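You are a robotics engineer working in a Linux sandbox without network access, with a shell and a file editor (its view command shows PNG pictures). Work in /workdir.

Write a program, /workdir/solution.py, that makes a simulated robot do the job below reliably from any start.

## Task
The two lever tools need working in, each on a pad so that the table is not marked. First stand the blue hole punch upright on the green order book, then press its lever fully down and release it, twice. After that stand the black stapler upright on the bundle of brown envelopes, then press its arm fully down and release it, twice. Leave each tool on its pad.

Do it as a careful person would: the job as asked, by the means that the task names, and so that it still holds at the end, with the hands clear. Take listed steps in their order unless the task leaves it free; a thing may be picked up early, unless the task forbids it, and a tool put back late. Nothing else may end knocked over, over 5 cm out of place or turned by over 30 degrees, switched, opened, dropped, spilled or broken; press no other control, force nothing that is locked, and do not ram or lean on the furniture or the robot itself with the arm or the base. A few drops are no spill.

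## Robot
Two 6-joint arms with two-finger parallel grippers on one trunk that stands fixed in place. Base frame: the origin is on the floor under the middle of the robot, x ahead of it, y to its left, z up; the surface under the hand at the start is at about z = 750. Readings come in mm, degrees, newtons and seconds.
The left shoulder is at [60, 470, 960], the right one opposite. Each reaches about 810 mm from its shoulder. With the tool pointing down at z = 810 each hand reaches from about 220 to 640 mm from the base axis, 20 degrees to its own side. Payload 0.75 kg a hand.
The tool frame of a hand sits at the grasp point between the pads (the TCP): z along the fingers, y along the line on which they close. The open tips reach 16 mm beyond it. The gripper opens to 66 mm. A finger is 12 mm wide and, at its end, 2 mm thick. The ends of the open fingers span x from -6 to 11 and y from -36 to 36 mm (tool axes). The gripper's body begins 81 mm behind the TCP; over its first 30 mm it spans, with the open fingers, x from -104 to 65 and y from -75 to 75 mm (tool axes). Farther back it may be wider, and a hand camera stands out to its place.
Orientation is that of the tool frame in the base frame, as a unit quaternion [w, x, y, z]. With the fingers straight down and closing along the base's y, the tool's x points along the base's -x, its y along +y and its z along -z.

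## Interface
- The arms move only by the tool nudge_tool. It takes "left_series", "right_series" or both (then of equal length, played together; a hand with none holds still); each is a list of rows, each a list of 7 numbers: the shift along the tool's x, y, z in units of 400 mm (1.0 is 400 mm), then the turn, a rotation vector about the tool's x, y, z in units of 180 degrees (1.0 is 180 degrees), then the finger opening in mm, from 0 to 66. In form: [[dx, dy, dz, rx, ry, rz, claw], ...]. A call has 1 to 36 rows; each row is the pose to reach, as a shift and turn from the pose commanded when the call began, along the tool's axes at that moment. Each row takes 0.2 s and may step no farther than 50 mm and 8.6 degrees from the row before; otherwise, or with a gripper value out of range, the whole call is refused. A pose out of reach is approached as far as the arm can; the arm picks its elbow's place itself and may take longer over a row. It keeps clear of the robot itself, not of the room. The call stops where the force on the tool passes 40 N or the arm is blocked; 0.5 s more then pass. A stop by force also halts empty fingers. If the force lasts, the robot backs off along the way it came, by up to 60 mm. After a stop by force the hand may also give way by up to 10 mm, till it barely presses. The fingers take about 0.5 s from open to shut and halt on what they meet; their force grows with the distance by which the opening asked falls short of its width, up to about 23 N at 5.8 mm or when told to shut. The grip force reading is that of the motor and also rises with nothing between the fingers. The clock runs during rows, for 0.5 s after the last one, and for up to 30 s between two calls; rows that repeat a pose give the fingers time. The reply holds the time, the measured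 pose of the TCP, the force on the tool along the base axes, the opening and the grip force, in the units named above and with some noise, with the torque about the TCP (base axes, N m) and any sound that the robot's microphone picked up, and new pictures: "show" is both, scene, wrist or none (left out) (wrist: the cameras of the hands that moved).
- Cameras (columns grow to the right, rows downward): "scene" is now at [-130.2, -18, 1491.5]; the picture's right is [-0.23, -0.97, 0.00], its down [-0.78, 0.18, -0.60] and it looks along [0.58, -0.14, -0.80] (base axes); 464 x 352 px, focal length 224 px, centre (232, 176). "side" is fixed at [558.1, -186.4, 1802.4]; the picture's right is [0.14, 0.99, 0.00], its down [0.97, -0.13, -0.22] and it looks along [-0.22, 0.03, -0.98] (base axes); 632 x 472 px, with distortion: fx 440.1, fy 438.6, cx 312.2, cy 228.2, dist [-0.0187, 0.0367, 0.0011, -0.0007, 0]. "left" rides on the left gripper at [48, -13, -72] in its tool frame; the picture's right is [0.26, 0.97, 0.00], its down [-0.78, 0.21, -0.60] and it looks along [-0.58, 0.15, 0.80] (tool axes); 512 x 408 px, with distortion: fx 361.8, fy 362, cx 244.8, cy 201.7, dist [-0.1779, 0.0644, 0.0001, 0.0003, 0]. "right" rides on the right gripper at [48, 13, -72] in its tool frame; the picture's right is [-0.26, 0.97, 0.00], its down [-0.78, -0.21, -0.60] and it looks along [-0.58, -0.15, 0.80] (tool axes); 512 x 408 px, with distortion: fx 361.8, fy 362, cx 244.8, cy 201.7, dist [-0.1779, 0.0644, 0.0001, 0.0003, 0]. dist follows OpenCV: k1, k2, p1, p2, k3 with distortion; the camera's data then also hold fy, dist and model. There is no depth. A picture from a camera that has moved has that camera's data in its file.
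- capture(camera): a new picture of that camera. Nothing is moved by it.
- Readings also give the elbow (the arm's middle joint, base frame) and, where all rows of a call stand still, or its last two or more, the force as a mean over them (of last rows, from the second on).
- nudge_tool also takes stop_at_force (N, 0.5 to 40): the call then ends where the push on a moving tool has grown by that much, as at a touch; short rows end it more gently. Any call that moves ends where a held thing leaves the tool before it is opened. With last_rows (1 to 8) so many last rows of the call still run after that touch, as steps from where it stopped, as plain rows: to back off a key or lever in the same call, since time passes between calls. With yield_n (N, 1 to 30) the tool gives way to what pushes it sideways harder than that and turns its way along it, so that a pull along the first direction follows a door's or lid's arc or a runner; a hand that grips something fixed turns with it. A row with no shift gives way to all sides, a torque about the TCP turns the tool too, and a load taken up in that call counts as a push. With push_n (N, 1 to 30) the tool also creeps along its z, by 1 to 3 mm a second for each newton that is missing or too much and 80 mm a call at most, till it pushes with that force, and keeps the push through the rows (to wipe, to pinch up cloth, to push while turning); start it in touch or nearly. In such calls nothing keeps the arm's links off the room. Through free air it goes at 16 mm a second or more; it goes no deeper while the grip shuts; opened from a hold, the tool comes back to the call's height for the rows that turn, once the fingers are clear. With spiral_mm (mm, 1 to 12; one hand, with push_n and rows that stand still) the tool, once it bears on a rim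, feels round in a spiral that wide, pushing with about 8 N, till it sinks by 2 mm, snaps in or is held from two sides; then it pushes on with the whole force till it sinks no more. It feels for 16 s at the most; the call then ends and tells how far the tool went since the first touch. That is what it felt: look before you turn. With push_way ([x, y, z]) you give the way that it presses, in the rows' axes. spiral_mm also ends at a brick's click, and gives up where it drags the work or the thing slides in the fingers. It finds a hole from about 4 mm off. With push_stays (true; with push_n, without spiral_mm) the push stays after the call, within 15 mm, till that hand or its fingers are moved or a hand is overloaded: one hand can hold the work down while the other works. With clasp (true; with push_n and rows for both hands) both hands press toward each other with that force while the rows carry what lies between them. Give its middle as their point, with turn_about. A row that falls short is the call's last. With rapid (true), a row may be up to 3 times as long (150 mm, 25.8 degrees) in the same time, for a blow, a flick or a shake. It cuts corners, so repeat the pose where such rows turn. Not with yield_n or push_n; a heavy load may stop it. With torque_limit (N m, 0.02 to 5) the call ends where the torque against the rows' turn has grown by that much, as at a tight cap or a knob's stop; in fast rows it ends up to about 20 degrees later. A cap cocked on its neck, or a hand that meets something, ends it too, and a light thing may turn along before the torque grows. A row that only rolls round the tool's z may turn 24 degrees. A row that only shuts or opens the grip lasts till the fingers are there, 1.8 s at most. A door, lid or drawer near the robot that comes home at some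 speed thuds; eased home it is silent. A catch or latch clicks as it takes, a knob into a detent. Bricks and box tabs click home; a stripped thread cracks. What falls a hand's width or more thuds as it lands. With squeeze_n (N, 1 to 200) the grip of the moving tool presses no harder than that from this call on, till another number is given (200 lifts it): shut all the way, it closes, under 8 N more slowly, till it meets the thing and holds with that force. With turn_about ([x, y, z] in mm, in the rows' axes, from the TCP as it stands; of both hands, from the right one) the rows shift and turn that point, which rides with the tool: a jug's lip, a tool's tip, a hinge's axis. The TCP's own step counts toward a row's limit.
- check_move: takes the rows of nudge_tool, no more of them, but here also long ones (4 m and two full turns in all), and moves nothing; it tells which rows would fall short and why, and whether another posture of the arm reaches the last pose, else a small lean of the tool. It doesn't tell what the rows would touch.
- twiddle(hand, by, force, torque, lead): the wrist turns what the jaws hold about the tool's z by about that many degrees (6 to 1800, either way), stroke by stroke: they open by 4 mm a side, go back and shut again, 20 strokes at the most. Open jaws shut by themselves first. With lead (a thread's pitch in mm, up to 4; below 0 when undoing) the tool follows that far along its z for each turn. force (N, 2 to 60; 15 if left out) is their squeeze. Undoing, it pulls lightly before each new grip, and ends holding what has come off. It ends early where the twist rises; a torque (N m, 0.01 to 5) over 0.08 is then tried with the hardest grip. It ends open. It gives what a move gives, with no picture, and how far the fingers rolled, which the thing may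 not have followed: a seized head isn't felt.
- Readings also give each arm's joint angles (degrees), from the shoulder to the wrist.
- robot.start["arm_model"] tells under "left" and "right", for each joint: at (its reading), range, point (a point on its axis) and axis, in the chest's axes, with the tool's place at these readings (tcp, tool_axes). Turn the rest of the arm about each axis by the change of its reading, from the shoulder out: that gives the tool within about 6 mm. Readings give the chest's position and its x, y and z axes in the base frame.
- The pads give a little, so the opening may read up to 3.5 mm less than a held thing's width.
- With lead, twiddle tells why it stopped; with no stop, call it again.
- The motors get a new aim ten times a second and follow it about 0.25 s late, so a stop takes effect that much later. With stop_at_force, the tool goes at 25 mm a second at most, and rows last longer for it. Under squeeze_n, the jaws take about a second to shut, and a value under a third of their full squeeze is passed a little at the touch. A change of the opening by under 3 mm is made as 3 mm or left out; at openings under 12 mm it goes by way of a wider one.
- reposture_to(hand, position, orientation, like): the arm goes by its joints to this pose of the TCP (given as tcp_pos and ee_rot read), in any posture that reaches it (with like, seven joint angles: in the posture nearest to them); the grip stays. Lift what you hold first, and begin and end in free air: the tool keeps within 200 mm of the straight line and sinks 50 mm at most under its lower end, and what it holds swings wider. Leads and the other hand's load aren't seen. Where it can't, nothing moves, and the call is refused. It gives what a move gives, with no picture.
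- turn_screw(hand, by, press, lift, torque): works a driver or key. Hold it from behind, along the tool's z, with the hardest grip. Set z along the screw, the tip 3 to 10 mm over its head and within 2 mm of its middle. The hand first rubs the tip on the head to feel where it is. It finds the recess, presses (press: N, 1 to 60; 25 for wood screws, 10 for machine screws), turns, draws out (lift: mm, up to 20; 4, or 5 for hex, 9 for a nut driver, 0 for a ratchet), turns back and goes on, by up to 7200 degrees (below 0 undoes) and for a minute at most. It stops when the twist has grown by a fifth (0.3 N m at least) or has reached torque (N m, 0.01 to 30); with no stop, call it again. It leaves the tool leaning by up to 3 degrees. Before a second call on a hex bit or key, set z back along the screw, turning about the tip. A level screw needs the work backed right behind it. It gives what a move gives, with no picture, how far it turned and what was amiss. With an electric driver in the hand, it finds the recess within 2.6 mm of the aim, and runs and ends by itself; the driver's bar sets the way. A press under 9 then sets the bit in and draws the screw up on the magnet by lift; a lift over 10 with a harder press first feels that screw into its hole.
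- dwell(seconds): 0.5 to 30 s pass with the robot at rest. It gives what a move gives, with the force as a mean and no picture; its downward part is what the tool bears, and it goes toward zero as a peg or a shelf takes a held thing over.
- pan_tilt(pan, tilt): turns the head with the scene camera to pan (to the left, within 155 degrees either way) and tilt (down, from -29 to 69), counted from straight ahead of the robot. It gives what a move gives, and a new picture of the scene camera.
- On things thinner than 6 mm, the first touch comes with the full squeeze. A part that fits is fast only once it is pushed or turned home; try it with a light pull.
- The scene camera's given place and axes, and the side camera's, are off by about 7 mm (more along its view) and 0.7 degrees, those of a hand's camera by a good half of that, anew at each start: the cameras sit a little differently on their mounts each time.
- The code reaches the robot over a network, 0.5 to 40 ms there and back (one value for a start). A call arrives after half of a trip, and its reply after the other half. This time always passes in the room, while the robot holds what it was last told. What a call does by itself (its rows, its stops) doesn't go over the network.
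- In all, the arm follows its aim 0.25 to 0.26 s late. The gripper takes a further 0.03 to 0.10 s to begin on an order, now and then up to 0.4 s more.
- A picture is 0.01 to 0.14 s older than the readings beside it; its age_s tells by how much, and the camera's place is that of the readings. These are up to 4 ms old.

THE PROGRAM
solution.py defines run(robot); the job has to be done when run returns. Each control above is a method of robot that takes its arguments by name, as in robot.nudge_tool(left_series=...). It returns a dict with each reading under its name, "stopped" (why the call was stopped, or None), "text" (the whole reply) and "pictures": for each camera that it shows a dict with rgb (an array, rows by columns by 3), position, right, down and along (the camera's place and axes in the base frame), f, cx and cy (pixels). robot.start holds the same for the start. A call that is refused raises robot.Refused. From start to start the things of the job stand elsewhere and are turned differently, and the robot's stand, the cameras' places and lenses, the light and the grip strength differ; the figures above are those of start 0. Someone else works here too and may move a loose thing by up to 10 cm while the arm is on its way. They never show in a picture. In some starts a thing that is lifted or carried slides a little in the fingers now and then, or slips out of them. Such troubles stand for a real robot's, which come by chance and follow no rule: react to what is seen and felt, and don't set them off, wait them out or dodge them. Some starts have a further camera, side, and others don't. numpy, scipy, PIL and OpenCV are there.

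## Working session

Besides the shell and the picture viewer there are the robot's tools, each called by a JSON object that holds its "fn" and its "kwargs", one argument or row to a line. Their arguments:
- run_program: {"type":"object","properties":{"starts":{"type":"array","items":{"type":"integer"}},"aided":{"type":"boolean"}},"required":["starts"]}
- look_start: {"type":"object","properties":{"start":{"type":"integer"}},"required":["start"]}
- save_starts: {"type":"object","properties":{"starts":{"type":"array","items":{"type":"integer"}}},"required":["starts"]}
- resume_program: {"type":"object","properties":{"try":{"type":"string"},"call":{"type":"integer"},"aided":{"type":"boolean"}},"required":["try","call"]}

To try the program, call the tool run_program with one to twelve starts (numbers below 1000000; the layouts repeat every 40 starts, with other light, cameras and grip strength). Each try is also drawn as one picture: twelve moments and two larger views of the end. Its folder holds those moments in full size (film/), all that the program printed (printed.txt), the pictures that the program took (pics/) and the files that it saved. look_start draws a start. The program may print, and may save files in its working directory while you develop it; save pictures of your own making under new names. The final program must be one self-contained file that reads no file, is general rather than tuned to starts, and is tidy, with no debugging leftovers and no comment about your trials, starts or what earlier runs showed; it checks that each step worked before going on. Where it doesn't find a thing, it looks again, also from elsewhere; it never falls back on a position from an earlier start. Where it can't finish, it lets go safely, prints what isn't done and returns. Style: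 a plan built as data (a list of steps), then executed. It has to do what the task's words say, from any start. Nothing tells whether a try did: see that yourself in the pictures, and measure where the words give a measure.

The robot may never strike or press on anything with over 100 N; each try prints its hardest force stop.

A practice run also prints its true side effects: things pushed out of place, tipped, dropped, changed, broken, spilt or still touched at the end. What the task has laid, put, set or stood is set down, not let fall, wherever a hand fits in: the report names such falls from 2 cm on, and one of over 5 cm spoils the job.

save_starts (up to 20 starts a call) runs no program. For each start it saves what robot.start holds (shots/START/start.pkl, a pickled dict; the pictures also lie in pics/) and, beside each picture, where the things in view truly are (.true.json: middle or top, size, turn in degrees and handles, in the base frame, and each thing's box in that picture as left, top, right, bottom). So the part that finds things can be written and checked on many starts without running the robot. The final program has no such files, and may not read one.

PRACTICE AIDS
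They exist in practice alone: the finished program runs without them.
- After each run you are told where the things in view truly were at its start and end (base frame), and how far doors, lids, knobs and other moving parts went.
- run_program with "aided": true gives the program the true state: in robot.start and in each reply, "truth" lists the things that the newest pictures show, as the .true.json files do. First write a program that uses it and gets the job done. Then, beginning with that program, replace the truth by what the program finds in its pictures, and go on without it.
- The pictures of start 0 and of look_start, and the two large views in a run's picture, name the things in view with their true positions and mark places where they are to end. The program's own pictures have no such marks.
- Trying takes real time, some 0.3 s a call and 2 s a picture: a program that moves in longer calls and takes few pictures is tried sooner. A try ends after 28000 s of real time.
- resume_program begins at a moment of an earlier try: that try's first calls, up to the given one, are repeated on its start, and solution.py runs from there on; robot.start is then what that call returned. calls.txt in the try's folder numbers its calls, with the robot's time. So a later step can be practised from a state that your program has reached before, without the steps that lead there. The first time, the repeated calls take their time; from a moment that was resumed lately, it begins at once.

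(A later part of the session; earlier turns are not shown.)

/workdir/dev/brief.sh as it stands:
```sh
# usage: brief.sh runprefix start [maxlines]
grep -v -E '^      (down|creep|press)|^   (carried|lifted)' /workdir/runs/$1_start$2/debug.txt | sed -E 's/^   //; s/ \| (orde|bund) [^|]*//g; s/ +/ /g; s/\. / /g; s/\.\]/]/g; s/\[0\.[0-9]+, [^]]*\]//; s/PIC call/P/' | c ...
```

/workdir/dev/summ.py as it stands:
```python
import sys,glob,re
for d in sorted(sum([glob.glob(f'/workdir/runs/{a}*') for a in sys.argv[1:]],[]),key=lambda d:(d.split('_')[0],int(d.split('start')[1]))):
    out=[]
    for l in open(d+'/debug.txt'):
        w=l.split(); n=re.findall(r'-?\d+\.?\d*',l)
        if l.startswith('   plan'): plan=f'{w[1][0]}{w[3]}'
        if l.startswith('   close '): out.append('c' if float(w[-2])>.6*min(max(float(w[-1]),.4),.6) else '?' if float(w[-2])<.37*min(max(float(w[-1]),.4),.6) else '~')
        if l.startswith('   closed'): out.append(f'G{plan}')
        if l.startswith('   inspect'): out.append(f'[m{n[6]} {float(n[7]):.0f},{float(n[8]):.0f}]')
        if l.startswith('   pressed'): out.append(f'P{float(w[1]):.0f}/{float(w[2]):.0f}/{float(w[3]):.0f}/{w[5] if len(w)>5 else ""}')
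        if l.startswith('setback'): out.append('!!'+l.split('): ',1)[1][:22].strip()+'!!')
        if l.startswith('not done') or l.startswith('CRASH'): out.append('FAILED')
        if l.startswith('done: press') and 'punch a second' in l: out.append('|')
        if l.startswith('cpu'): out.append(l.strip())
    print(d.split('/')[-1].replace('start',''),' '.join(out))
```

{"fn": "run_program", "kwargs": {
  "starts": [80,81,82,83,84,85,86,87,88,90,91,92],
  "aided": true
}}

```text
start 80: the program ran to its end; ended at 277 s after 227 calls; force stops 0; side effects: none; picture: runs/016_start80/film.png
truly, at the start (base frame, mm): hole punch middle [350.0, -402.0, 769.0], turned -7.0 degrees; order book middle [615.0, -286.0, 756.0], turned 92.0 degrees; hole punch lever middle [349.0, -412.0, 808.0], turned to -0.0 degrees (shut 0.0, open 16.0); stapler middle [307.0, -37.0, 766.0], turned -62.0 degrees; bundle of envelopes middle [558.0, 37.0, 757.0], turned -147.0 degrees; stapler arm middle [308.0, -38.0, 791.0], turned to -0.0 degrees (shut 0.0, open 9.0)
truly, at the end (base frame, mm): hole punch middle [617.0, -274.0, 782.0], turned -88.0 degrees; order book middle [616.0, -285.0, 756.0], turned 92.0 degrees; hole punch lever middle [607.0, -274.0, 821.0], turned to -0.0 degrees (shut 0.0, open 16.0); stapler middle [554.0, 41.0, 780.0], turned -132.0 degrees; bundle of envelopes middle [557.0, 37.0, 757.0], turned -147.0 degrees; stapler arm middle [553.0, 40.0, 805.0], turned to -0.0 degrees (shut 0.0, open 9.0)
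truly, parts that move: hole punch lever turns from 0 (shut) to 16 (open) degrees: -0 at the start, -0 to 16 on the way, -0 at the end; stapler arm turns from 0 (shut) to 9 (open) degrees: -0 at the start, -0 to 9 on the way, -0 at the end

start 81: the program ran to its end; ended at 253 s after 211 calls; force stops 0; side effects: none; picture: runs/016_start81/film.png
truly, at the start (base frame, mm): hole punch middle [284.0, -199.0, 769.0], turned 144.0 degrees; order book middle [616.0, -172.0, 756.0], turned 80.0 degrees; hole punch lever middle [290.0, -191.0, 808.0], turned to -0.0 degrees (shut 0.0, open 16.0); stapler middle [455.0, 76.0, 766.0], turned 79.0 degrees; bundle of envelopes middle [602.0, 127.0, 757.0], turned -110.0 degrees; stapler arm middle [455.0, 77.0, 791.0], turned to -0.0 degrees (shut 0.0, open 9.0); tag cord middle [751.0, 20.0, 751.0]; owl pouch middle [708.0, 363.0, 759.0], its own corners [[598.0, 442.0, 759.0], [591.0, 298.0, 769.0], [624.0, 274.0, 750.0], [891.0, 360.0, 762.0]], 97% lying open; tag cord middle [763.0, 33.0, 753.0]
truly, at the end (base frame, mm): hole punch middle [623.0, -163.0, 782.0], turned -94.0 degrees; order book middle [617.0, -172.0, 756.0], turned 80.0 degrees; hole punch lever middle [613.0, -162.0, 821.0], turned to -0.0 degrees (shut 0.0, open 16.0); stapler middle [597.0, 131.0, 780.0], turned 99.0 degrees; bundle of envelopes middle [602.0, 128.0, 757.0], turned -111.0 degrees; stapler arm middle [596.0, 132.0, 805.0], turned to -0.0 degrees (shut 0.0, open 9.0)
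truly, parts that move: hole punch lever turns from 0 (shut) to 16 (open) degrees: -0 at the start, -0 to 16 on the way, -0 at the end; stapler arm turns from 0 (shut) to 9 (open) degrees: -0 at the start, -0 to 9 on the way, -0 at the end

start 82: the program ran to its end; ended at 348 s after 277 calls; force stops 0; side effects: none; picture: runs/016_start82/film.png
truly, at the start (base frame, mm): hole punch middle [421.0, -212.0, 769.0], turned -25.0 degrees; order book middle [647.0, -204.0, 756.0], turned 176.0 degrees; hole punch lever middle [417.0, -222.0, 808.0], turned to -0.0 degrees (shut 0.0, open 16.0); stapler middle [381.0, 222.0, 766.0], turned -72.0 degrees; bundle of envelopes middle [570.0, 44.0, 757.0], turned 75.0 degrees; stapler arm middle [381.0, 221.0, 791.0], turned to -0.0 degrees (shut 0.0, open 9.0); wave pouch middle [622.0, -431.0, 759.0], its own corners [[505.0, -360.0, 762.0], [509.0, -506.0, 766.0], [552.0, -527.0, 762.0], [806.0, -418.0, 762.0]], 96% lying open
truly, at the end (base frame, mm): hole punch middle [652.0, -201.0, 782.0], turned -92.0 degrees; order book middle [648.0, -204.0, 756.0], turned 176.0 degrees; hole punch lever middle [641.0, -201.0, 821.0], turned to -0.0 degrees (shut 0.0, open 16.0); stapler middle [571.0, 55.0, 780.0], turned -81.0 degrees; bundle of envelopes middle [573.0, 41.0, 757.0], turned 76.0 degrees; stapler arm middle [571.0, 54.0, 805.0], turned to -0.0 degrees (shut 0.0, open 9.0)
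truly, parts that move: hole punch lever turns from 0 (shut) to 16 (open) degrees: -0 at the start, -0 to 16 on the way, -0 at the end; stapler arm turns from 0 (shut) to 9 (open) degrees: -0 at the start, -0 to 9 on the way, -0 at the end
setback (stand the stapler on the envelopes): stopped in row 4 (left hand): the held thing left the tool; the commanded pose is now the measured one

start 83: the program ran to its end; ended at 257 s after 216 calls; force stops 0; side effects: none; picture: runs/016_start83/film.png
truly, at the start (base frame, mm): hole punch middle [473.0, -166.0, 769.0], turned -14.0 degrees; order book middle [676.0, -178.0, 756.0], turned -81.0 degrees; hole punch lever middle [470.0, -176.0, 808.0], turned to -0.0 degrees (shut 0.0, open 16.0); stapler middle [430.0, 253.0, 766.0], turned 152.0 degrees; bundle of envelopes middle [558.0, 78.0, 757.0], turned -24.0 degrees; stapler arm middle [429.0, 254.0, 791.0], turned to -0.0 degrees (shut 0.0, open 9.0)
truly, at the end (base frame, mm): hole punch middle [676.0, -177.0, 782.0], turned -81.0 degrees; order book middle [676.0, -178.0, 756.0], turned -81.0 degrees; hole punch lever middle [666.0, -179.0, 821.0], turned to -0.0 degrees (shut 0.0, open 16.0); stapler middle [555.0, 74.0, 780.0], turned 155.0 degrees; bundle of envelopes middle [558.0, 78.0, 757.0], turned -24.0 degrees; stapler arm middle [554.0, 75.0, 805.0], turned to -0.0 degrees (shut 0.0, open 9.0)
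truly, parts that move: hole punch lever turns from 0 (shut) to 16 (open) degrees: -0 at the start, -0 to 16 on the way, -0 at the end; stapler arm turns from 0 (shut) to 9 (open) degrees: -0 at the start, -0 to 9 on the way, -0 at the end

start 84: the program ran to its end; ended at 294 s after 249 calls; force stops 0; side effects: none; picture: runs/016_start84/film.png
truly, at the start (base frame, mm): hole punch middle [330.0, -301.0, 769.0], turned 38.0 degrees; order book middle [471.0, -81.0, 756.0], turned 3.0 degrees; hole punch lever middle [336.0, -309.0, 808.0], turned to -0.0 degrees (shut 0.0, open 16.0); stapler middle [370.0, 261.0, 766.0], turned -97.0 degrees; bundle of envelopes middle [531.0, 174.0, 757.0], turned 75.0 degrees; stapler arm middle [370.0, 260.0, 791.0], turned to -0.0 degrees (shut 0.0, open 9.0)
truly, at the end (base frame, mm): hole punch middle [475.0, -79.0, 782.0], turned 4.0 degrees; order book middle [472.0, -80.0, 756.0], turned 3.0 degrees; hole punch lever middle [475.0, -90.0, 821.0], turned to -0.0 degrees (shut 0.0, open 16.0); stapler middle [536.0, 170.0, 780.0], turned -106.0 degrees; bundle of envelopes middle [533.0, 172.0, 757.0], turned 75.0 degrees; stapler arm middle [536.0, 169.0, 805.0], turned to -0.0 degrees (shut 0.0, open 9.0)
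truly, parts that move: hole punch lever turns from 0 (shut) to 16 (open) degrees: -0 at the start, -0 to 16 on the way, -0 at the end; stapler arm turns from 0 (shut) to 9 (open) degrees: -0 at the start, -0 to 9 on the way, -0 at the end

start 85: the program ran to its end; ended at 276 s after 217 calls; force stops 0; side effects: none; picture: runs/016_start85/film.png
truly, at the start (base frame, mm): hole punch middle [325.0, -350.0, 769.0], turned 8.0 degrees; order book middle [639.0, -282.0, 756.0], turned 87.0 degrees; hole punch lever middle [326.0, -360.0, 808.0], turned to -0.0 degrees (shut 0.0, open 16.0); stapler middle [282.0, -52.0, 766.0], turned 91.0 degrees; bundle of envelopes middle [553.0, 25.0, 757.0], turned 66.0 degrees; stapler arm middle [282.0, -51.0, 791.0], turned to -0.0 degrees (shut 0.0, open 9.0); wave pouch middle [622.0, -481.0, 759.0], its own corners [[505.0, -410.0, 762.0], [509.0, -556.0, 766.0], [552.0, -577.0, 762.0], [806.0, -468.0, 762.0]], 96% lying open
truly, at the end (base frame, mm): hole punch middle [642.0, -272.0, 782.0], turned -94.0 degrees; order book middle [640.0, -282.0, 756.0], turned 87.0 degrees; hole punch lever middle [632.0, -271.0, 821.0], turned to -0.0 degrees (shut 0.0, open 16.0); stapler middle [557.0, 28.0, 780.0], turned 66.0 degrees; bundle of envelopes middle [555.0, 27.0, 757.0], turned 67.0 degrees; stapler arm middle [558.0, 30.0, 805.0], turned to -0.0 degrees (shut 0.0, open 9.0)
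truly, parts that move: hole punch lever turns from 0 (shut) to 16 (open) degrees: -0 at the start, -0 to 16 on the way, -0 at the end; stapler arm turns from 0 (shut) to 9 (open) degrees: -0 at the start, -0 to 9 on the way, -0 at the end

start 86: the program ran to its end; ended at 249 s after 209 calls; force stops 0; side effects: none; picture: runs/016_start86/film.png
truly, at the start (base frame, mm): hole punch middle [324.0, -231.0, 769.0], turned -16.0 degrees; order book middle [558.0, -199.0, 756.0], turned -27.0 degrees; hole punch lever middle [321.0, -241.0, 808.0], turned to -0.0 degrees (shut 0.0, open 16.0); stapler middle [270.0, 19.0, 766.0], turned -85.0 degrees; bundle of envelopes middle [539.0, 45.0, 757.0], turned 152.0 degrees; stapler arm middle [270.0, 18.0, 791.0], turned to -0.0 degrees (shut 0.0, open 9.0); wave pouch middle [622.0, -430.0, 759.0], its own corners [[505.0, -360.0, 762.0], [509.0, -506.0, 766.0], [552.0, -527.0, 762.0], [806.0, -417.0, 762.0]], 96% lying open
truly, at the end (base frame, mm): hole punch middle [565.0, -202.0, 782.0], turned -118.0 degrees; order book middle [559.0, -199.0, 756.0], turned -27.0 degrees; hole punch lever middle [556.0, -197.0, 821.0], turned to -0.0 degrees (shut 0.0, open 16.0); stapler middle [528.0, 42.0, 780.0], turned -35.0 degrees; bundle of envelopes middle [541.0, 43.0, 757.0], turned 152.0 degrees; stapler arm middle [529.0, 42.0, 805.0], turned to -0.0 degrees (shut 0.0, open 9.0)
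truly, parts that move: hole punch lever turns from 0 (shut) to 16 (open) degrees: -0 at the start, -0 to 16 on the way, -0 at the end; stapler arm turns from 0 (shut) to 9 (open) degrees: -0 at the start, -0 to 9 on the way, -0 at the end

start 87: the program ran to its end; ended at 288 s after 232 calls; force stops 0; side effects: none; picture: runs/016_start87/film.png
truly, at the start (base frame, mm): hole punch middle [322.0, -226.0, 769.0], turned 112.0 degrees; order book middle [605.0, -211.0, 756.0], turned 164.0 degrees; hole punch lever middle [332.0, -222.0, 808.0], turned to -0.0 degrees (shut 0.0, open 16.0); stapler middle [396.0, 159.0, 766.0], turned -114.0 degrees; bundle of envelopes middle [583.0, 82.0, 757.0], turned -96.0 degrees; stapler arm middle [395.0, 158.0, 791.0], turned to -0.0 degrees (shut 0.0, open 9.0)
truly, at the end (base frame, mm): hole punch middle [607.0, -204.0, 782.0], turned -101.0 degrees; order book middle [606.0, -211.0, 756.0], turned 164.0 degrees; hole punch lever middle [597.0, -202.0, 821.0], turned to -0.0 degrees (shut 0.0, open 16.0); stapler middle [584.0, 73.0, 780.0], turned -74.0 degrees; bundle of envelopes middle [586.0, 79.0, 757.0], turned -96.0 degrees; stapler arm middle [585.0, 72.0, 805.0], turned to -0.0 degrees (shut 0.0, open 9.0)
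truly, parts that move: hole punch lever turns from 0 (shut) to 16 (open) degrees: -0 at the start, -0 to 16 on the way, -0 at the end; stapler arm turns from 0 (shut) to 9 (open) degrees: -0 at the start, -0 to 9 on the way, -0 at the end
setback (stand the hole punch on the order book): the fingers missed the hole punch

start 88: the program ran to its end; ended at 260 s after 215 calls; force stops 0; side effects: none; picture: runs/016_start88/film.png
truly, at the start (base frame, mm): hole punch middle [369.0, -114.0, 769.0], turned -166.0 degrees; order book middle [579.0, -224.0, 756.0], turned -102.0 degrees; hole punch lever middle [367.0, -104.0, 808.0], turned to -0.0 degrees (shut 0.0, open 16.0); stapler middle [380.0, 221.0, 766.0], turned -103.0 degrees; bundle of envelopes middle [577.0, -2.0, 757.0], turned 6.0 degrees; stapler arm middle [380.0, 220.0, 791.0], turned to -0.0 degrees (shut 0.0, open 9.0)
truly, at the end (base frame, mm): hole punch middle [593.0, -228.0, 782.0], turned -99.0 degrees; order book middle [580.0, -224.0, 756.0], turned -102.0 degrees; hole punch lever middle [583.0, -226.0, 821.0], turned to -0.0 degrees (shut 0.0, open 16.0); stapler middle [560.0, -4.0, 780.0], turned 164.0 degrees; bundle of envelopes middle [576.0, -2.0, 757.0], turned 6.0 degrees; stapler arm middle [558.0, -4.0, 805.0], turned to -0.0 degrees (shut 0.0, open 9.0)
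truly, parts that move: hole punch lever turns from 0 (shut) to 16 (open) degrees: -0 at the start, -0 to 16 on the way, -0 at the end; stapler arm turns from 0 (shut) to 9 (open) degrees: -0 at the start, -0 to 9 on the way, -0 at the end

start 90: the program ran to its end; ended at 342 s after 273 calls; force stops 0; side effects: none; picture: runs/016_start90/film.png
truly, at the start (base frame, mm): hole punch middle [275.0, -412.0, 769.0], turned 65.0 degrees; order book middle [568.0, -251.0, 756.0], turned 77.0 degrees; hole punch lever middle [284.0, -416.0, 808.0], turned to -0.0 degrees (shut 0.0, open 16.0); stapler middle [396.0, 170.0, 766.0], turned -17.0 degrees; bundle of envelopes middle [582.0, 16.0, 757.0], turned 80.0 degrees; stapler arm middle [397.0, 170.0, 791.0], turned to -0.0 degrees (shut 0.0, open 9.0)
truly, at the end (base frame, mm): hole punch middle [570.0, -243.0, 782.0], turned -21.0 degrees; order book middle [569.0, -250.0, 756.0], turned 77.0 degrees; hole punch lever middle [566.0, -253.0, 821.0], turned to -0.0 degrees (shut 0.0, open 16.0); stapler middle [584.0, 12.0, 780.0], turned -116.0 degrees; bundle of envelopes middle [582.0, 16.0, 757.0], turned 80.0 degrees; stapler arm middle [584.0, 11.0, 805.0], turned to -0.0 degrees (shut 0.0, open 9.0)
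truly, parts that move: hole punch lever turns from 0 (shut) to 16 (open) degrees: -0 at the start, -0 to 16 on the way, -0 at the end; stapler arm turns from 0 (shut) to 9 (open) degrees: -0 at the start, -0 to 9 on the way, -0 at the end

start 91: the program ran to its end; ended at 270 s after 230 calls; force stops 0; side effects: none; picture: runs/016_start91/film.png
truly, at the start (base frame, mm): hole punch middle [383.0, -268.0, 769.0], turned 15.0 degrees; order book middle [624.0, -93.0, 756.0], turned 149.0 degrees; hole punch lever middle [386.0, -278.0, 808.0], turned to -0.0 degrees (shut 0.0, open 16.0); stapler middle [399.0, 136.0, 766.0], turned -51.0 degrees; bundle of envelopes middle [620.0, 183.0, 757.0], turned -172.0 degrees; stapler arm middle [400.0, 135.0, 791.0], turned to -0.0 degrees (shut 0.0, open 9.0)
truly, at the end (base frame, mm): hole punch middle [627.0, -89.0, 782.0], turned -30.0 degrees; order book middle [625.0, -92.0, 756.0], turned 149.0 degrees; hole punch lever middle [622.0, -98.0, 821.0], turned to -0.0 degrees (shut 0.0, open 16.0); stapler middle [615.0, 180.0, 780.0], turned -7.0 degrees; bundle of envelopes middle [623.0, 181.0, 757.0], turned -172.0 degrees; stapler arm middle [616.0, 180.0, 805.0], turned to -0.0 degrees (shut 0.0, open 9.0)
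truly, parts that move: hole punch lever turns from 0 (shut) to 16 (open) degrees: -0 at the start, -0 to 16 on the way, -0 at the end; stapler arm turns from 0 (shut) to 9 (open) degrees: -0 at the start, -0 to 9 on the way, -0 at the end

start 92: the program ran to its end; ended at 257 s after 207 calls; force stops 0; side effects: none; picture: runs/016_start92/film.png
truly, at the start (base frame, mm): hole punch middle [283.0, -181.0, 769.0], turned 168.0 degrees; order book middle [569.0, -56.0, 756.0], turned -7.0 degrees; hole punch lever middle [285.0, -171.0, 808.0], turned to -0.0 degrees (shut 0.0, open 16.0); stapler middle [339.0, 171.0, 766.0], turned 103.0 degrees; bundle of envelopes middle [624.0, 189.0, 757.0], turned 170.0 degrees; stapler arm middle [339.0, 172.0, 791.0], turned to -0.0 degrees (shut 0.0, open 9.0)
truly, at the end (base frame, mm): hole punch middle [582.0, -61.0, 782.0], turned -93.0 degrees; order book middle [569.0, -56.0, 756.0], turned -7.0 degrees; hole punch lever middle [571.0, -60.0, 821.0], turned to -0.0 degrees (shut 0.0, open 16.0); stapler middle [628.0, 188.0, 780.0], turned 171.0 degrees; bundle of envelopes middle [623.0, 190.0, 757.0], turned 170.0 degrees; stapler arm middle [626.0, 189.0, 805.0], turned to -0.0 degrees (shut 0.0, open 9.0)
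truly, parts that move: hole punch lever turns from 0 (shut) to 16 (open) degrees: -0 at the start, -0 to 16 on the way, -0 at the end; stapler arm turns from 0 (shut) to 9 (open) degrees: -0 at the start, -0 to 9 on the way, -0 at the end
```

```bash
cd /workdir/dev; python summ.py 016; for s in 82 87 90; do echo == $s; sh brief.sh 016 $s | grep -v -E "^(glance|survey)" | head -70 | grep -E -B3 -A3 "setback|close 42.* -?0\.[0-2]" | head -40; done; for d in ../runs/016*; do echo -n "$(grep -c 'heard: thud' $d/debug.txt) "; done
```

```text
016_80 c c Gr17 [m9 2,8] P20/-17/20/30 P19/-16/20/30 | c Gr40 [m16 0,7] P18/-13/12/17 P11/-13/13/17 cpu 29
016_81 c Gr54 [m10 10,2] P18/-12/19/23 P20/-14/19/27 | c Gl40 [m6 1,3] P16/-13/13/22 P16/-13/13/21 cpu 26
016_82 ? ? Gr17 [m16 5,1] P20/-18/18/26 P20/-18/18/27 | ? ~ Gl32 !!stopped in row 4 (left!! ~ ~ Gl43 [m7 -0,16] P15/-13/12/22 P16/-13/12/23 cpu 42
016_83 c Gr17 [m14 0,4] P19/-11/19/23 P19/-10/19/24 | c Gl65 [m32 -1,-4] P15/-15/13/24 P14/-14/13/21 cpu 25
016_84 c Gr17 [m16 1,6] P19/-18/19/28 P20/-18/19/29 | ? ? ? Gl65 [m32 4,-3] P14/-14/14/26 P15/-13/14/26 cpu 32
016_85 c Gr17 [m11 5,6] P18/-14/20/27 P20/-15/19/27 | ~ Gr32 [m35 1,0] P10/-10/13/15 P9/-11/12/16 cpu 30
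016_86 c Gr17 [m17 4,-2] P17/-17/20/30 P20/-17/20/29 | c Gl65 [m21 -15,-1] P16/-15/12/22 P12/-15/12/22 cpu 26
016_87 c Gr54 !!the fingers missed the!! c Gr44 [m18 2,4] P20/-16/19/28 P20/-16/18/27 | c Gl47 [m13 -1,-3] P12/-11/13/21 P14/-11/13/21 cpu 38
016_88 c Gr54 [m13 17,-1] P19/-20/18/30 P20/-20/20/32 | c Gl40 [m12 -12,-3] P12/-14/12/19 P13/-14/12/26 cpu 25
016_90 ? ? Gr24 [m11 0,5] P19/-18/18/29 P19/-18/19/30 | c Gl75 c Gr32 [m15 4,-1] P14/-13/13/16 P13/-13/12/14 cpu 35
016_91 ? ? Gr17 [m17 2,3] P22/-16/18/26 P22/-16/18/27 | c Gl65 [m14 -1,-7] P14/-14/13/22 P15/-15/13/19 cpu 30
016_92 c Gr44 [m4 14,-6] P18/-12/19/26 P17/-12/19/23 | c Gl55 [m28 7,-5] P14/-12/12/18 P15/-12/12/18 cpu 27
== 82
look hole punch [ 418 -210 -25 750] 0.8  0.88
plan right 90 17 90 [ 643 -201 267 763] -0.3 [ 12 35 135 -56 -67 99] [ 38 47 92 60 -48 54] z [13 15 29 29 29 29 29]
P 24 ['right'] hole 421,-212,769 -25 t0| stap 381,222,766 -72 t0
close 42 [-3 -1 0] 0.19 0.54
P 30 ['right'] hole 421,-212,769 -25 t0| stap 381,222,766 -72 t0
look hole punch [ 419 -210 -25 750] 0.8  0.89
plan right 90 17 90 [ 643 -201 266 763] -0.3 [ 12 35 135 -56 -67 98] [ 38 47 92 60 -48 54] z [13 15 29 29 29 29 29]
P 37 ['right'] hole 421,-212,769 -25 t0| stap 381,222,766 -72 t0
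close 42 [-3 -1 0] 0.09 0.53
closed 8.9 [-0 0 -1.1]
P 50 73.1 ['scene'] hole 461,-208,789 -36 t1| stap 381,222,766 -72 t0
pad [-0 0 -1 0] 0.9 0.9 0.78
--
look stapler [381 219 -70 750] 0.84  0.9
plan left 0 32 0 [565 42 279 764] 2.7 [-18 30 136 62 -50 -15] [-28 55 65 108 -45 -79] z [20 20 20 40 40 40 40]
P 148 ['left'] hole 652,-201,782 -92 t0| stap 381,222,766 -72 t0
close 42 [-3 4 0] 0.17 0.55
P 153 ['left'] hole 652,-201,782 -92 t0| stap 381,222,766 -72 t0
look stapler [380 220 -71 750] 0.85  0.89
plan left 0 32 0 [565 42 279 764] 2.7 [-18 30 136 62 -50 -15] [-28 55 65 108 -45 -79] z [20 20 20 40 40 40 40]
P 160 ['left'] hole 652,-201,782 -92 t0| stap 381,222,766 -72 t0
close 42 [-2 2 0] 0.26 0.54
closed 34.8 [ 1.3 -0.6 0.2]
!! call 171 nudge_tool 211.9 [] stopped in row 4 (left hand): the held thing left the tool; the commanded pose is now the measured one
setback (stand the stapler on the envelopes): stopped in row 4 (left hand): the held thing left the tool; the commanded pose is now the measured one
P 177 221.8 ['scene'] hole 652,-201,782 -92 t0| stap 383,226,766 -72 t0
P 183 ['left'] hole 652,-201,782 -92 t0| stap 383,226,766 -72 t0
look stapler [380 222 -71 750] 0.55  0.93
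plan left 0 43 0 [566 41 279 764] 3.0 [ -21 25 134 -108 36 151] [-30 55 58 -51 46 81] z [20 20 20 40 40 40 40]
P 190 ['left'] hole 652,-201,782 -92 t0| stap 383,226,766 -72 t0
close 42 [-4 8 -1] 0.23 0.51
P 195 ['left'] hole 652,-201,782 -92 t0| stap 383,226,766 -72 t0
look stapler [380 224 -71 750] 0.55  0.93
plan left 0 43 0 [566 41 279 764] 3.0 [ -21 25 134 -108 36 151] [-30 55 58 -51 46 81] z [20 20 20 40 40 40 40]
P 202 ['left'] hole 652,-201,782 -92 t0| stap 383,226,766 -72 t0
close 42 [-4 7 -2] 0.23 0.51
closed 33.6 [-0.3 -1 -0.9]
P 215 275.9 ['scene'] hole 652,-201,782 -92 t0| stap 440,177,788 -75 t18
pad [ 3 1 -0 0] 0.57 0.57 0.89
== 87
P 22 ['right'] hole 322,-226,769 112 t0| stap 396,159,766 -114 t0
close 42 [ 2 -0 -0] 0.47 0.41
closed 0.0 [-0.9 0 0.6]
setback (stand the hole punch on the order book): the fingers missed the hole punch
P 37 55.6 ['scene'] hole 300,-301,769 123 t0| stap 396,159,766 -114 t0
P 42 ['right'] hole 300,-301,769 123 t0| stap 396,159,766 -114 t0
look hole punch [ 303 -306 123 750] 0.66  0.88
== 90
look hole punch [ 269 -411 65 750] 0.79  1.0
plan right 69 24 -95 [ 565 -241 339 763] 0.7 [-15 37 114 28 91 99] [ 9 37 118 134 58 104] z [13 13 13 27 29 29 29 29]
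P 23 ['right'] hole 275,-412,769 65 t0| stap 396,170,766 -17 t0
close 42 [ 4 -2 -1] 0.05 0.5
P 29 ['right'] hole 275,-412,769 65 t0| stap 396,170,766 -17 t0
look hole punch [ 273 -408 64 750] 0.8  0.97
plan right 69 24 -95 [ 565 -241 339 763] 0.7 [-15 37 114 28 91 99] [ 9 37 118 134 57 104] z [13 13 13 27 29 29 29 29]
P 36 ['right'] hole 275,-412,769 65 t0| stap 396,170,766 -17 t0
close 42 [ 4 -2 -1] 0.04 0.51
closed 10.1 [0.4 0.4 2.4]
P 51 74.8 ['scene'] hole 397,-336,806 30 t3| stap 396,170,766 -17 t0
pad [ 2 -3 2 0] 0.87 0.88 0.83
4 4 4 3 4 4 3 4 4 3 4 4 
```

```bash
cd /workdir/dev; for d in $(grep -l "left the tool" ../runs/*/debug.txt); do echo == $d; grep -E "plan|closed|left the tool|lifted" $d | grep -B3 "^setback" | cut -c1-170; done; echo; cat ../runs/01[2-6]*/debug.txt | grep -E "^   (plan|closed|lifted)|left the tool" | awk '/plan/{p=$3" "$4" "$5} /closed/{w=$2} /lifted/{if (w>25) print p, "ok"} /^setback/{print p, "SLIP", w}' | sort | uniq -c | sort -k3n
```

```text
== ../runs/008_start10/debug.txt
   plan right 90 44 90 [ 563. -242.  258.  763.] 1.7 [ -2.  28. 115.  16.  81. -76.]
   closed 18.9
   !! call 17 nudge_tool 31.6 [] stopped in row 7 (right hand): the held thing left the tool; the commanded pose is now the measured one
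setback (stand the hole punch on the order book): stopped in row 7 (right hand): the held thing left the tool; the commanded pose is now the measured one
== ../runs/012_start17/debug.txt
   closed 21.5 [ 1.7 -1.8  2.3]
   lifted 9.0 [-3.  -1.5 -0.1]
   !! call 29 nudge_tool 51.2 [] stopped in row 7 (left hand): the held thing left the tool; the commanded pose is now the measured one
setback (stand the hole punch on the order book): stopped in row 7 (left hand): the held thing left the tool; the commanded pose is now the measured one
== ../runs/015_start33/debug.txt
   plan left 0 47 180 [595.  87. 300. 764.] 1.2 [-24.  29. 119. -79.  38. -49.] [ -30.   50.   66.  -40.   32. -121.] z [20. 20. 33. 40. 40. 40.]
   closed 34.9 [0.4 0.1 0.7]
   !! call 156 nudge_tool 188.4 [] stopped in row 4 (left hand): the held thing left the tool; the commanded pose is now the measured one
setback (stand the stapler on the envelopes): stopped in row 4 (left hand): the held thing left the tool; the commanded pose is now the measured one
--
   plan left 0 55 0 [594.  85. 308. 764.] 0.6 [-27.  27. 117. -63.  34. 113.] [-32.  51.  60. -18.  37.  31.] z [20. 20. 40. 40. 40. 40.]
   closed 34.8 [0.8 0.1 0.3]
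   !! call 195 nudge_tool 239.2 [] stopped in row 3 (left hand): the held thing left the tool; the commanded pose is now the measured one
setback (stand the stapler on the envelopes): stopped in row 3 (left hand): the held thing left the tool; the commanded pose is now the measured one
== ../runs/016_start82/debug.txt
   plan left 0 32 0 [565.  42. 279. 764.] 2.7 [-18.  30. 136.  62. -50. -15.] [-28.  55.  65. 108. -45. -79.] z [20. 20. 20. 40. 40. 40. 40.]
   closed 34.8 [ 1.3 -0.6  0.2]
   !! call 171 nudge_tool 211.9 [] stopped in row 4 (left hand): the held thing left the tool; the commanded pose is now the measured one
setback (stand the stapler on the envelopes): stopped in row 4 (left hand): the held thing left the tool; the commanded pose is now the measured one

      1 0 32 0 SLIP 34.8
      2 180 32 0 ok
      6 0 32 0 ok
      1 156 33 -75 SLIP 21.5
      1 0 40 180 ok
     11 180 40 0 ok
      2 0 43 0 ok
      1 0 47 180 SLIP 34.9
      1 0 47 180 ok
      6 180 47 0 ok
      1 69 54 -95 ok
      2 90 54 90 ok
      4 111 54 -85 ok
      1 0 55 0 SLIP 34.8
      1 180 55 0 ok
      5 0 55 0 ok
      1 111 64 -85 ok
      3 90 64 90 ok
      1 0 65 180 ok
      4 180 65 0 ok
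      6 0 65 0 ok
      2 0 75 0 ok
      3 180 75 0 ok
      6 0 90 0 ok
      6 180 90 0 ok
```

{"fn": "run_program", "kwargs": {
  "starts": [89,93,94,96,98,100,101,102,103,104,105,118],
  "aided": true
}}

```text
start 89: the program ran to its end; ended at 337 s after 271 calls; force stops 0; side effects: none; picture: runs/017_start89/film.png
truly, at the start (base frame, mm): hole punch middle [414.0, -353.0, 769.0], turned -165.0 degrees; order book middle [687.0, -240.0, 756.0], turned 92.0 degrees; hole punch lever middle [411.0, -343.0, 808.0], turned to -0.0 degrees (shut 0.0, open 16.0); stapler middle [334.0, 187.0, 766.0], turned 12.0 degrees; bundle of envelopes middle [565.0, -63.0, 757.0], turned -1.0 degrees; stapler arm middle [335.0, 187.0, 791.0], turned to -0.0 degrees (shut 0.0, open 9.0); wave pouch middle [672.0, -431.0, 759.0], its own corners [[555.0, -360.0, 762.0], [559.0, -506.0, 766.0], [602.0, -527.0, 762.0], [856.0, -418.0, 762.0]], 96% lying open
truly, at the end (base frame, mm): hole punch middle [687.0, -236.0, 782.0], turned -88.0 degrees; order book middle [688.0, -240.0, 756.0], turned 92.0 degrees; hole punch lever middle [677.0, -237.0, 821.0], turned to -0.0 degrees (shut 0.0, open 16.0); stapler middle [560.0, -63.0, 780.0], turned -173.0 degrees; bundle of envelopes middle [564.0, -63.0, 757.0], turned -1.0 degrees; stapler arm middle [559.0, -63.0, 805.0], turned to -0.0 degrees (shut 0.0, open 9.0)
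truly, parts that move: hole punch lever turns from 0 (shut) to 16 (open) degrees: -0 at the start, -0 to 16 on the way, -0 at the end; stapler arm turns from 0 (shut) to 9 (open) degrees: -0 at the start, -0 to 9 on the way, -0 at the end

start 93: the program ran to its end; ended at 297 s after 240 calls; force stops 0; side effects: none; picture: runs/017_start93/film.png
truly, at the start (base frame, mm): hole punch middle [289.0, -214.0, 769.0], turned -83.0 degrees; order book middle [554.0, -146.0, 756.0], turned 96.0 degrees; hole punch lever middle [279.0, -215.0, 808.0], turned to -0.0 degrees (shut 0.0, open 16.0); stapler middle [317.0, 283.0, 766.0], turned -89.0 degrees; bundle of envelopes middle [490.0, 133.0, 757.0], turned 18.0 degrees; stapler arm middle [317.0, 282.0, 791.0], turned to -0.0 degrees (shut 0.0, open 9.0); wave pouch middle [622.0, -381.0, 759.0], its own corners [[505.0, -310.0, 762.0], [509.0, -456.0, 766.0], [552.0, -477.0, 762.0], [806.0, -368.0, 762.0]], 96% lying open; owl pouch middle [708.0, 363.0, 759.0], its own corners [[598.0, 442.0, 759.0], [591.0, 298.0, 769.0], [624.0, 274.0, 750.0], [891.0, 360.0, 762.0]], 97% lying open
truly, at the end (base frame, mm): hole punch middle [563.0, -140.0, 782.0], turned -85.0 degrees; order book middle [555.0, -145.0, 756.0], turned 96.0 degrees; hole punch lever middle [553.0, -140.0, 821.0], turned to -0.0 degrees (shut 0.0, open 16.0); stapler middle [494.0, 135.0, 780.0], turned -162.0 degrees; bundle of envelopes middle [491.0, 132.0, 757.0], turned 18.0 degrees; stapler arm middle [493.0, 135.0, 805.0], turned to -0.0 degrees (shut 0.0, open 9.0)
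truly, parts that move: hole punch lever turns from 0 (shut) to 16 (open) degrees: -0 at the start, -0 to 16 on the way, -0 at the end; stapler arm turns from 0 (shut) to 9 (open) degrees: -0 at the start, -0 to 9 on the way, -0 at the end
setback (stand the hole punch on the order book): the fingers missed the hole punch

start 94: the program ran to its end; ended at 285 s after 243 calls; force stops 0; side effects: none; picture: runs/017_start94/film.png
truly, at the start (base frame, mm): hole punch middle [292.0, -263.0, 769.0], turned -93.0 degrees; order book middle [483.0, -171.0, 756.0], turned 177.0 degrees; hole punch lever middle [282.0, -263.0, 808.0], turned to -0.0 degrees (shut 0.0, open 16.0); stapler middle [324.0, 316.0, 766.0], turned 87.0 degrees; bundle of envelopes middle [501.0, 104.0, 757.0], turned 67.0 degrees; stapler arm middle [324.0, 317.0, 791.0], turned to -0.0 degrees (shut 0.0, open 9.0); wave pouch middle [622.0, -381.0, 759.0], its own corners [[505.0, -310.0, 762.0], [509.0, -456.0, 766.0], [552.0, -477.0, 762.0], [806.0, -368.0, 762.0]], 96% lying open
truly, at the end (base frame, mm): hole punch middle [471.0, -168.0, 782.0], turned -93.0 degrees; order book middle [484.0, -170.0, 756.0], turned 177.0 degrees; hole punch lever middle [460.0, -167.0, 821.0], turned to -0.0 degrees (shut 0.0, open 16.0); stapler middle [494.0, 99.0, 780.0], turned 75.0 degrees; bundle of envelopes middle [501.0, 106.0, 757.0], turned 67.0 degrees; stapler arm middle [494.0, 100.0, 805.0], turned to -0.0 degrees (shut 0.0, open 9.0)
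truly, parts that move: hole punch lever turns from 0 (shut) to 16 (open) degrees: -0 at the start, -0 to 16 on the way, -0 at the end; stapler arm turns from 0 (shut) to 9 (open) degrees: -0 at the start, -0 to 9 on the way, -0 at the end

start 96: the program ran to its end; ended at 275 s after 231 calls; force stops 0; side effects: none; picture: runs/017_start96/film.png
truly, at the start (base frame, mm): hole punch middle [359.0, -330.0, 769.0], turned 179.0 degrees; order book middle [508.0, -79.0, 756.0], turned 89.0 degrees; hole punch lever middle [359.0, -320.0, 808.0], turned to -0.0 degrees (shut 0.0, open 16.0); stapler middle [338.0, 96.0, 766.0], turned 158.0 degrees; bundle of envelopes middle [646.0, 101.0, 757.0], turned -12.0 degrees; stapler arm middle [337.0, 96.0, 791.0], turned to -0.0 degrees (shut 0.0, open 9.0)
truly, at the end (base frame, mm): hole punch middle [514.0, -74.0, 782.0], turned -92.0 degrees; order book middle [509.0, -78.0, 756.0], turned 89.0 degrees; hole punch lever middle [504.0, -74.0, 821.0], turned to -0.0 degrees (shut 0.0, open 16.0); stapler middle [628.0, 102.0, 780.0], turned 153.0 degrees; bundle of envelopes middle [646.0, 101.0, 757.0], turned -12.0 degrees; stapler arm middle [627.0, 103.0, 805.0], turned to -0.0 degrees (shut 0.0, open 9.0)
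truly, parts that move: hole punch lever turns from 0 (shut) to 16 (open) degrees: -0 at the start, -0 to 16 on the way, -0 at the end; stapler arm turns from 0 (shut) to 9 (open) degrees: -0 at the start, -0 to 9 on the way, -0 at the end

start 98: the program ran to its end; ended at 261 s after 227 calls; force stops 0; side effects: none; picture: runs/017_start98/film.png
truly, at the start (base frame, mm): hole punch middle [291.0, -138.0, 769.0], turned -119.0 degrees; order book middle [670.0, -214.0, 756.0], turned 83.0 degrees; hole punch lever middle [282.0, -133.0, 808.0], turned to -0.0 degrees (shut 0.0, open 16.0); stapler middle [307.0, 121.0, 766.0], turned -117.0 degrees; bundle of envelopes middle [546.0, 66.0, 757.0], turned 103.0 degrees; stapler arm middle [306.0, 120.0, 791.0], turned to -0.0 degrees (shut 0.0, open 9.0); wave pouch middle [622.0, -431.0, 759.0], its own corners [[505.0, -360.0, 762.0], [509.0, -506.0, 766.0], [552.0, -527.0, 762.0], [806.0, -418.0, 762.0]], 96% lying open
truly, at the end (base frame, mm): hole punch middle [690.0, -209.0, 782.0], turned -97.0 degrees; order book middle [672.0, -213.0, 756.0], turned 83.0 degrees; hole punch lever middle [680.0, -207.0, 821.0], turned to -0.0 degrees (shut 0.0, open 16.0); stapler middle [554.0, 57.0, 780.0], turned -78.0 degrees; bundle of envelopes middle [549.0, 62.0, 757.0], turned 103.0 degrees; stapler arm middle [554.0, 55.0, 805.0], turned to -0.0 degrees (shut 0.0, open 9.0)
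truly, parts that move: hole punch lever turns from 0 (shut) to 16 (open) degrees: -0 at the start, -0 to 16 on the way, -0 at the end; stapler arm turns from 0 (shut) to 9 (open) degrees: -0 at the start, -0 to 9 on the way, -0 at the end

start 100: the program ran to its end; ended at 1481 s after 753 calls; force stops 0; side effects: none; picture: runs/017_start100/film.png
truly, at the start (base frame, mm): hole punch middle [315.0, -343.0, 769.0], turned 62.0 degrees; order book middle [620.0, -271.0, 756.0], turned -97.0 degrees; hole punch lever middle [324.0, -348.0, 808.0], turned to -0.0 degrees (shut 0.0, open 16.0); stapler middle [316.0, 202.0, 766.0], turned 114.0 degrees; bundle of envelopes middle [557.0, 26.0, 757.0], turned 146.0 degrees; stapler arm middle [315.0, 203.0, 791.0], turned to -0.0 degrees (shut 0.0, open 9.0)
truly, at the end (base frame, mm): hole punch middle [624.0, -268.0, 782.0], turned -6.0 degrees; order book middle [621.0, -271.0, 756.0], turned -97.0 degrees; hole punch lever middle [623.0, -279.0, 821.0], turned to -0.0 degrees (shut 0.0, open 16.0); stapler middle [592.0, -401.0, 768.0], turned -7.0 degrees; bundle of envelopes middle [557.0, 26.0, 757.0], turned 146.0 degrees; stapler arm middle [594.0, -402.0, 793.0], turned to -0.0 degrees (shut 0.0, open 9.0)
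truly, parts that move: hole punch lever turns from 0 (shut) to 16 (open) degrees: -0 at the start, -0 to 16 on the way, -0 at the end; stapler arm turns from 0 (shut) to 9 (open) degrees: -0 at the start, -0 to 9 on the way, -0 at the end; left cupboard drawer slides from 0 (shut) to 290 (open) mm: 0 at the start, 0 to 0 on the way, 0 at the end
setback (stand the stapler on the envelopes): the stapler isn't where it was
setback (see that each tool is left on its pad): can't find the stapler
setback (see that each tool is left on its pad): can't find the stapler
setback (see that each tool is left on its pad): can't find the stapler
setback (see that each tool is left on its pad): can't find the stapler
setback (see that each tool is left on its pad): can't find the stapler
setback (see that each tool is left on its pad): can't find the stapler
not done: see that each tool is left on its pad

start 101: the program ran to its end; ended at 264 s after 221 calls; force stops 0; side effects: none; picture: runs/017_start101/film.png
truly, at the start (base frame, mm): hole punch middle [319.0, -198.0, 769.0], turned -173.0 degrees; order book middle [571.0, -242.0, 756.0], turned 161.0 degrees; hole punch lever middle [318.0, -188.0, 808.0], turned to -0.0 degrees (shut 0.0, open 16.0); stapler middle [406.0, 134.0, 766.0], turned 29.0 degrees; bundle of envelopes middle [633.0, 72.0, 757.0], turned -171.0 degrees; stapler arm middle [407.0, 135.0, 791.0], turned to -0.0 degrees (shut 0.0, open 9.0)
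truly, at the end (base frame, mm): hole punch middle [575.0, -243.0, 782.0], turned -110.0 degrees; order book middle [572.0, -242.0, 756.0], turned 161.0 degrees; hole punch lever middle [566.0, -240.0, 821.0], turned to -0.0 degrees (shut 0.0, open 16.0); stapler middle [625.0, 69.0, 780.0], turned -5.0 degrees; bundle of envelopes middle [636.0, 70.0, 757.0], turned -170.0 degrees; stapler arm middle [627.0, 69.0, 805.0], turned to -0.0 degrees (shut 0.0, open 9.0)
truly, parts that move: hole punch lever turns from 0 (shut) to 16 (open) degrees: -0 at the start, -0 to 16 on the way, -0 at the end; stapler arm turns from 0 (shut) to 9 (open) degrees: -0 at the start, -0 to 9 on the way, -0 at the end

start 102: the program ran to its end; ended at 259 s after 221 calls; force stops 0; side effects: none; picture: runs/017_start102/film.png
truly, at the start (base frame, mm): hole punch middle [343.0, -227.0, 769.0], turned -6.0 degrees; order book middle [646.0, -198.0, 756.0], turned -106.0 degrees; hole punch lever middle [342.0, -237.0, 808.0], turned to -0.0 degrees (shut 0.0, open 16.0); stapler middle [368.0, 90.0, 766.0], turned -28.0 degrees; bundle of envelopes middle [592.0, 62.0, 757.0], turned 118.0 degrees; stapler arm middle [369.0, 89.0, 791.0], turned to -0.0 degrees (shut 0.0, open 9.0); wave pouch middle [622.0, -431.0, 759.0], its own corners [[505.0, -360.0, 762.0], [509.0, -506.0, 766.0], [552.0, -527.0, 762.0], [806.0, -418.0, 762.0]], 96% lying open
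truly, at the end (base frame, mm): hole punch middle [648.0, -200.0, 782.0], turned -107.0 degrees; order book middle [647.0, -197.0, 756.0], turned -106.0 degrees; hole punch lever middle [638.0, -197.0, 821.0], turned to -0.0 degrees (shut 0.0, open 16.0); stapler middle [581.0, 59.0, 780.0], turned -53.0 degrees; bundle of envelopes middle [595.0, 59.0, 757.0], turned 118.0 degrees; stapler arm middle [582.0, 58.0, 805.0], turned to -0.0 degrees (shut 0.0, open 9.0)
truly, parts that move: hole punch lever turns from 0 (shut) to 16 (open) degrees: -0 at the start, -0 to 16 on the way, -0 at the end; stapler arm turns from 0 (shut) to 9 (open) degrees: -0 at the start, -0 to 9 on the way, -0 at the end

start 103: the program ran to its end; ended at 264 s after 219 calls; force stops 0; side effects: none; picture: runs/017_start103/film.png
truly, at the start (base frame, mm): hole punch middle [306.0, -248.0, 769.0], turned 162.0 degrees; order book middle [539.0, -294.0, 756.0], turned -93.0 degrees; hole punch lever middle [309.0, -238.0, 808.0], turned to -0.0 degrees (shut 0.0, open 16.0); stapler middle [290.0, -74.0, 766.0], turned -125.0 degrees; bundle of envelopes middle [549.0, -17.0, 757.0], turned -19.0 degrees; stapler arm middle [289.0, -75.0, 791.0], turned to -0.0 degrees (shut 0.0, open 9.0); wave pouch middle [622.0, -481.0, 759.0], its own corners [[505.0, -410.0, 762.0], [509.0, -556.0, 766.0], [552.0, -577.0, 762.0], [806.0, -468.0, 762.0]], 96% lying open
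truly, at the end (base frame, mm): hole punch middle [550.0, -294.0, 782.0], turned -94.0 degrees; order book middle [540.0, -294.0, 756.0], turned -93.0 degrees; hole punch lever middle [539.0, -293.0, 821.0], turned to -0.0 degrees (shut 0.0, open 16.0); stapler middle [551.0, -28.0, 780.0], turned -27.0 degrees; bundle of envelopes middle [551.0, -20.0, 757.0], turned -19.0 degrees; stapler arm middle [552.0, -28.0, 805.0], turned to -0.0 degrees (shut 0.0, open 9.0)
truly, parts that move: hole punch lever turns from 0 (shut) to 16 (open) degrees: -0 at the start, -0 to 16 on the way, -0 at the end; stapler arm turns from 0 (shut) to 9 (open) degrees: -0 at the start, -0 to 9 on the way, -0 at the end

start 104: the program ran to its end; ended at 328 s after 270 calls; force stops 0; side effects: none; picture: runs/017_start104/film.png
truly, at the start (base frame, mm): hole punch middle [308.0, -268.0, 769.0], turned -120.0 degrees; order book middle [643.0, -97.0, 756.0], turned 3.0 degrees; hole punch lever middle [299.0, -263.0, 808.0], turned to -0.0 degrees (shut 0.0, open 16.0); stapler middle [447.0, 262.0, 766.0], turned 171.0 degrees; bundle of envelopes middle [574.0, 113.0, 757.0], turned -176.0 degrees; stapler arm middle [446.0, 262.0, 791.0], turned to -0.0 degrees (shut 0.0, open 9.0)
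truly, at the end (base frame, mm): hole punch middle [647.0, -89.0, 782.0], turned -85.0 degrees; order book middle [644.0, -96.0, 756.0], turned 3.0 degrees; hole punch lever middle [637.0, -90.0, 821.0], turned to -0.0 degrees (shut 0.0, open 16.0); stapler middle [574.0, 112.0, 780.0], turned -177.0 degrees; bundle of envelopes middle [574.0, 113.0, 757.0], turned -176.0 degrees; stapler arm middle [573.0, 112.0, 805.0], turned to -0.0 degrees (shut 0.0, open 9.0)
truly, parts that move: hole punch lever turns from 0 (shut) to 16 (open) degrees: -0 at the start, -0 to 16 on the way, -0 at the end; stapler arm turns from 0 (shut) to 9 (open) degrees: -0 at the start, -0 to 9 on the way, -0 at the end

start 105: the program ran to its end; ended at 328 s after 260 calls; force stops 0; side effects: none; picture: runs/017_start105/film.png
truly, at the start (base frame, mm): hole punch middle [336.0, -272.0, 769.0], turned 120.0 degrees; order book middle [618.0, -155.0, 756.0], turned 77.0 degrees; hole punch lever middle [345.0, -267.0, 808.0], turned to -0.0 degrees (shut 0.0, open 16.0); stapler middle [325.0, 258.0, 766.0], turned -69.0 degrees; bundle of envelopes middle [540.0, 106.0, 757.0], turned -73.0 degrees; stapler arm middle [326.0, 257.0, 791.0], turned to -0.0 degrees (shut 0.0, open 9.0)
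truly, at the end (base frame, mm): hole punch middle [628.0, -150.0, 782.0], turned -103.0 degrees; order book middle [619.0, -154.0, 756.0], turned 77.0 degrees; hole punch lever middle [618.0, -147.0, 821.0], turned to -0.0 degrees (shut 0.0, open 16.0); stapler middle [540.0, 101.0, 780.0], turned -72.0 degrees; bundle of envelopes middle [542.0, 104.0, 757.0], turned -72.0 degrees; stapler arm middle [540.0, 100.0, 805.0], turned to -0.0 degrees (shut 0.0, open 9.0)
truly, parts that move: hole punch lever turns from 0 (shut) to 16 (open) degrees: -0 at the start, -0 to 16 on the way, -0 at the end; stapler arm turns from 0 (shut) to 9 (open) degrees: -0 at the start, -0 to 9 on the way, -0 at the end
setback (stand the hole punch on the order book): stopped in row 5 (right hand): the held thing left the tool; the commanded pose is now the measured one

start 118: the program ran to its end; ended at 277 s after 235 calls; force stops 0; side effects: none; picture: runs/017_start118/film.png
truly, at the start (base frame, mm): hole punch middle [270.0, -148.0, 769.0], turned 7.0 degrees; order book middle [513.0, -111.0, 756.0], turned -91.0 degrees; hole punch lever middle [271.0, -158.0, 808.0], turned to -0.0 degrees (shut 0.0, open 16.0); stapler middle [316.0, 29.0, 766.0], turned -127.0 degrees; bundle of envelopes middle [520.0, 125.0, 757.0], turned 163.0 degrees; stapler arm middle [315.0, 28.0, 791.0], turned to -0.0 degrees (shut 0.0, open 9.0); wave pouch middle [622.0, -431.0, 759.0], its own corners [[505.0, -360.0, 762.0], [509.0, -506.0, 766.0], [552.0, -527.0, 762.0], [806.0, -418.0, 762.0]], 96% lying open
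truly, at the end (base frame, mm): hole punch middle [514.0, -113.0, 782.0], turned -1.0 degrees; order book middle [514.0, -110.0, 756.0], turned -91.0 degrees; hole punch lever middle [514.0, -123.0, 821.0], turned to -0.0 degrees (shut 0.0, open 16.0); stapler middle [533.0, 124.0, 780.0], turned -16.0 degrees; bundle of envelopes middle [525.0, 122.0, 757.0], turned 163.0 degrees; stapler arm middle [535.0, 123.0, 805.0], turned to -0.0 degrees (shut 0.0, open 9.0)
truly, parts that move: hole punch lever turns from 0 (shut) to 16 (open) degrees: -0 at the start, -0 to 16 on the way, -0 at the end; stapler arm turns from 0 (shut) to 9 (open) degrees: -0 at the start, -0 to 9 on the way, -0 at the end
setback (press the stapler a second time): the lever of the stapler went 2 mm, not 14
```

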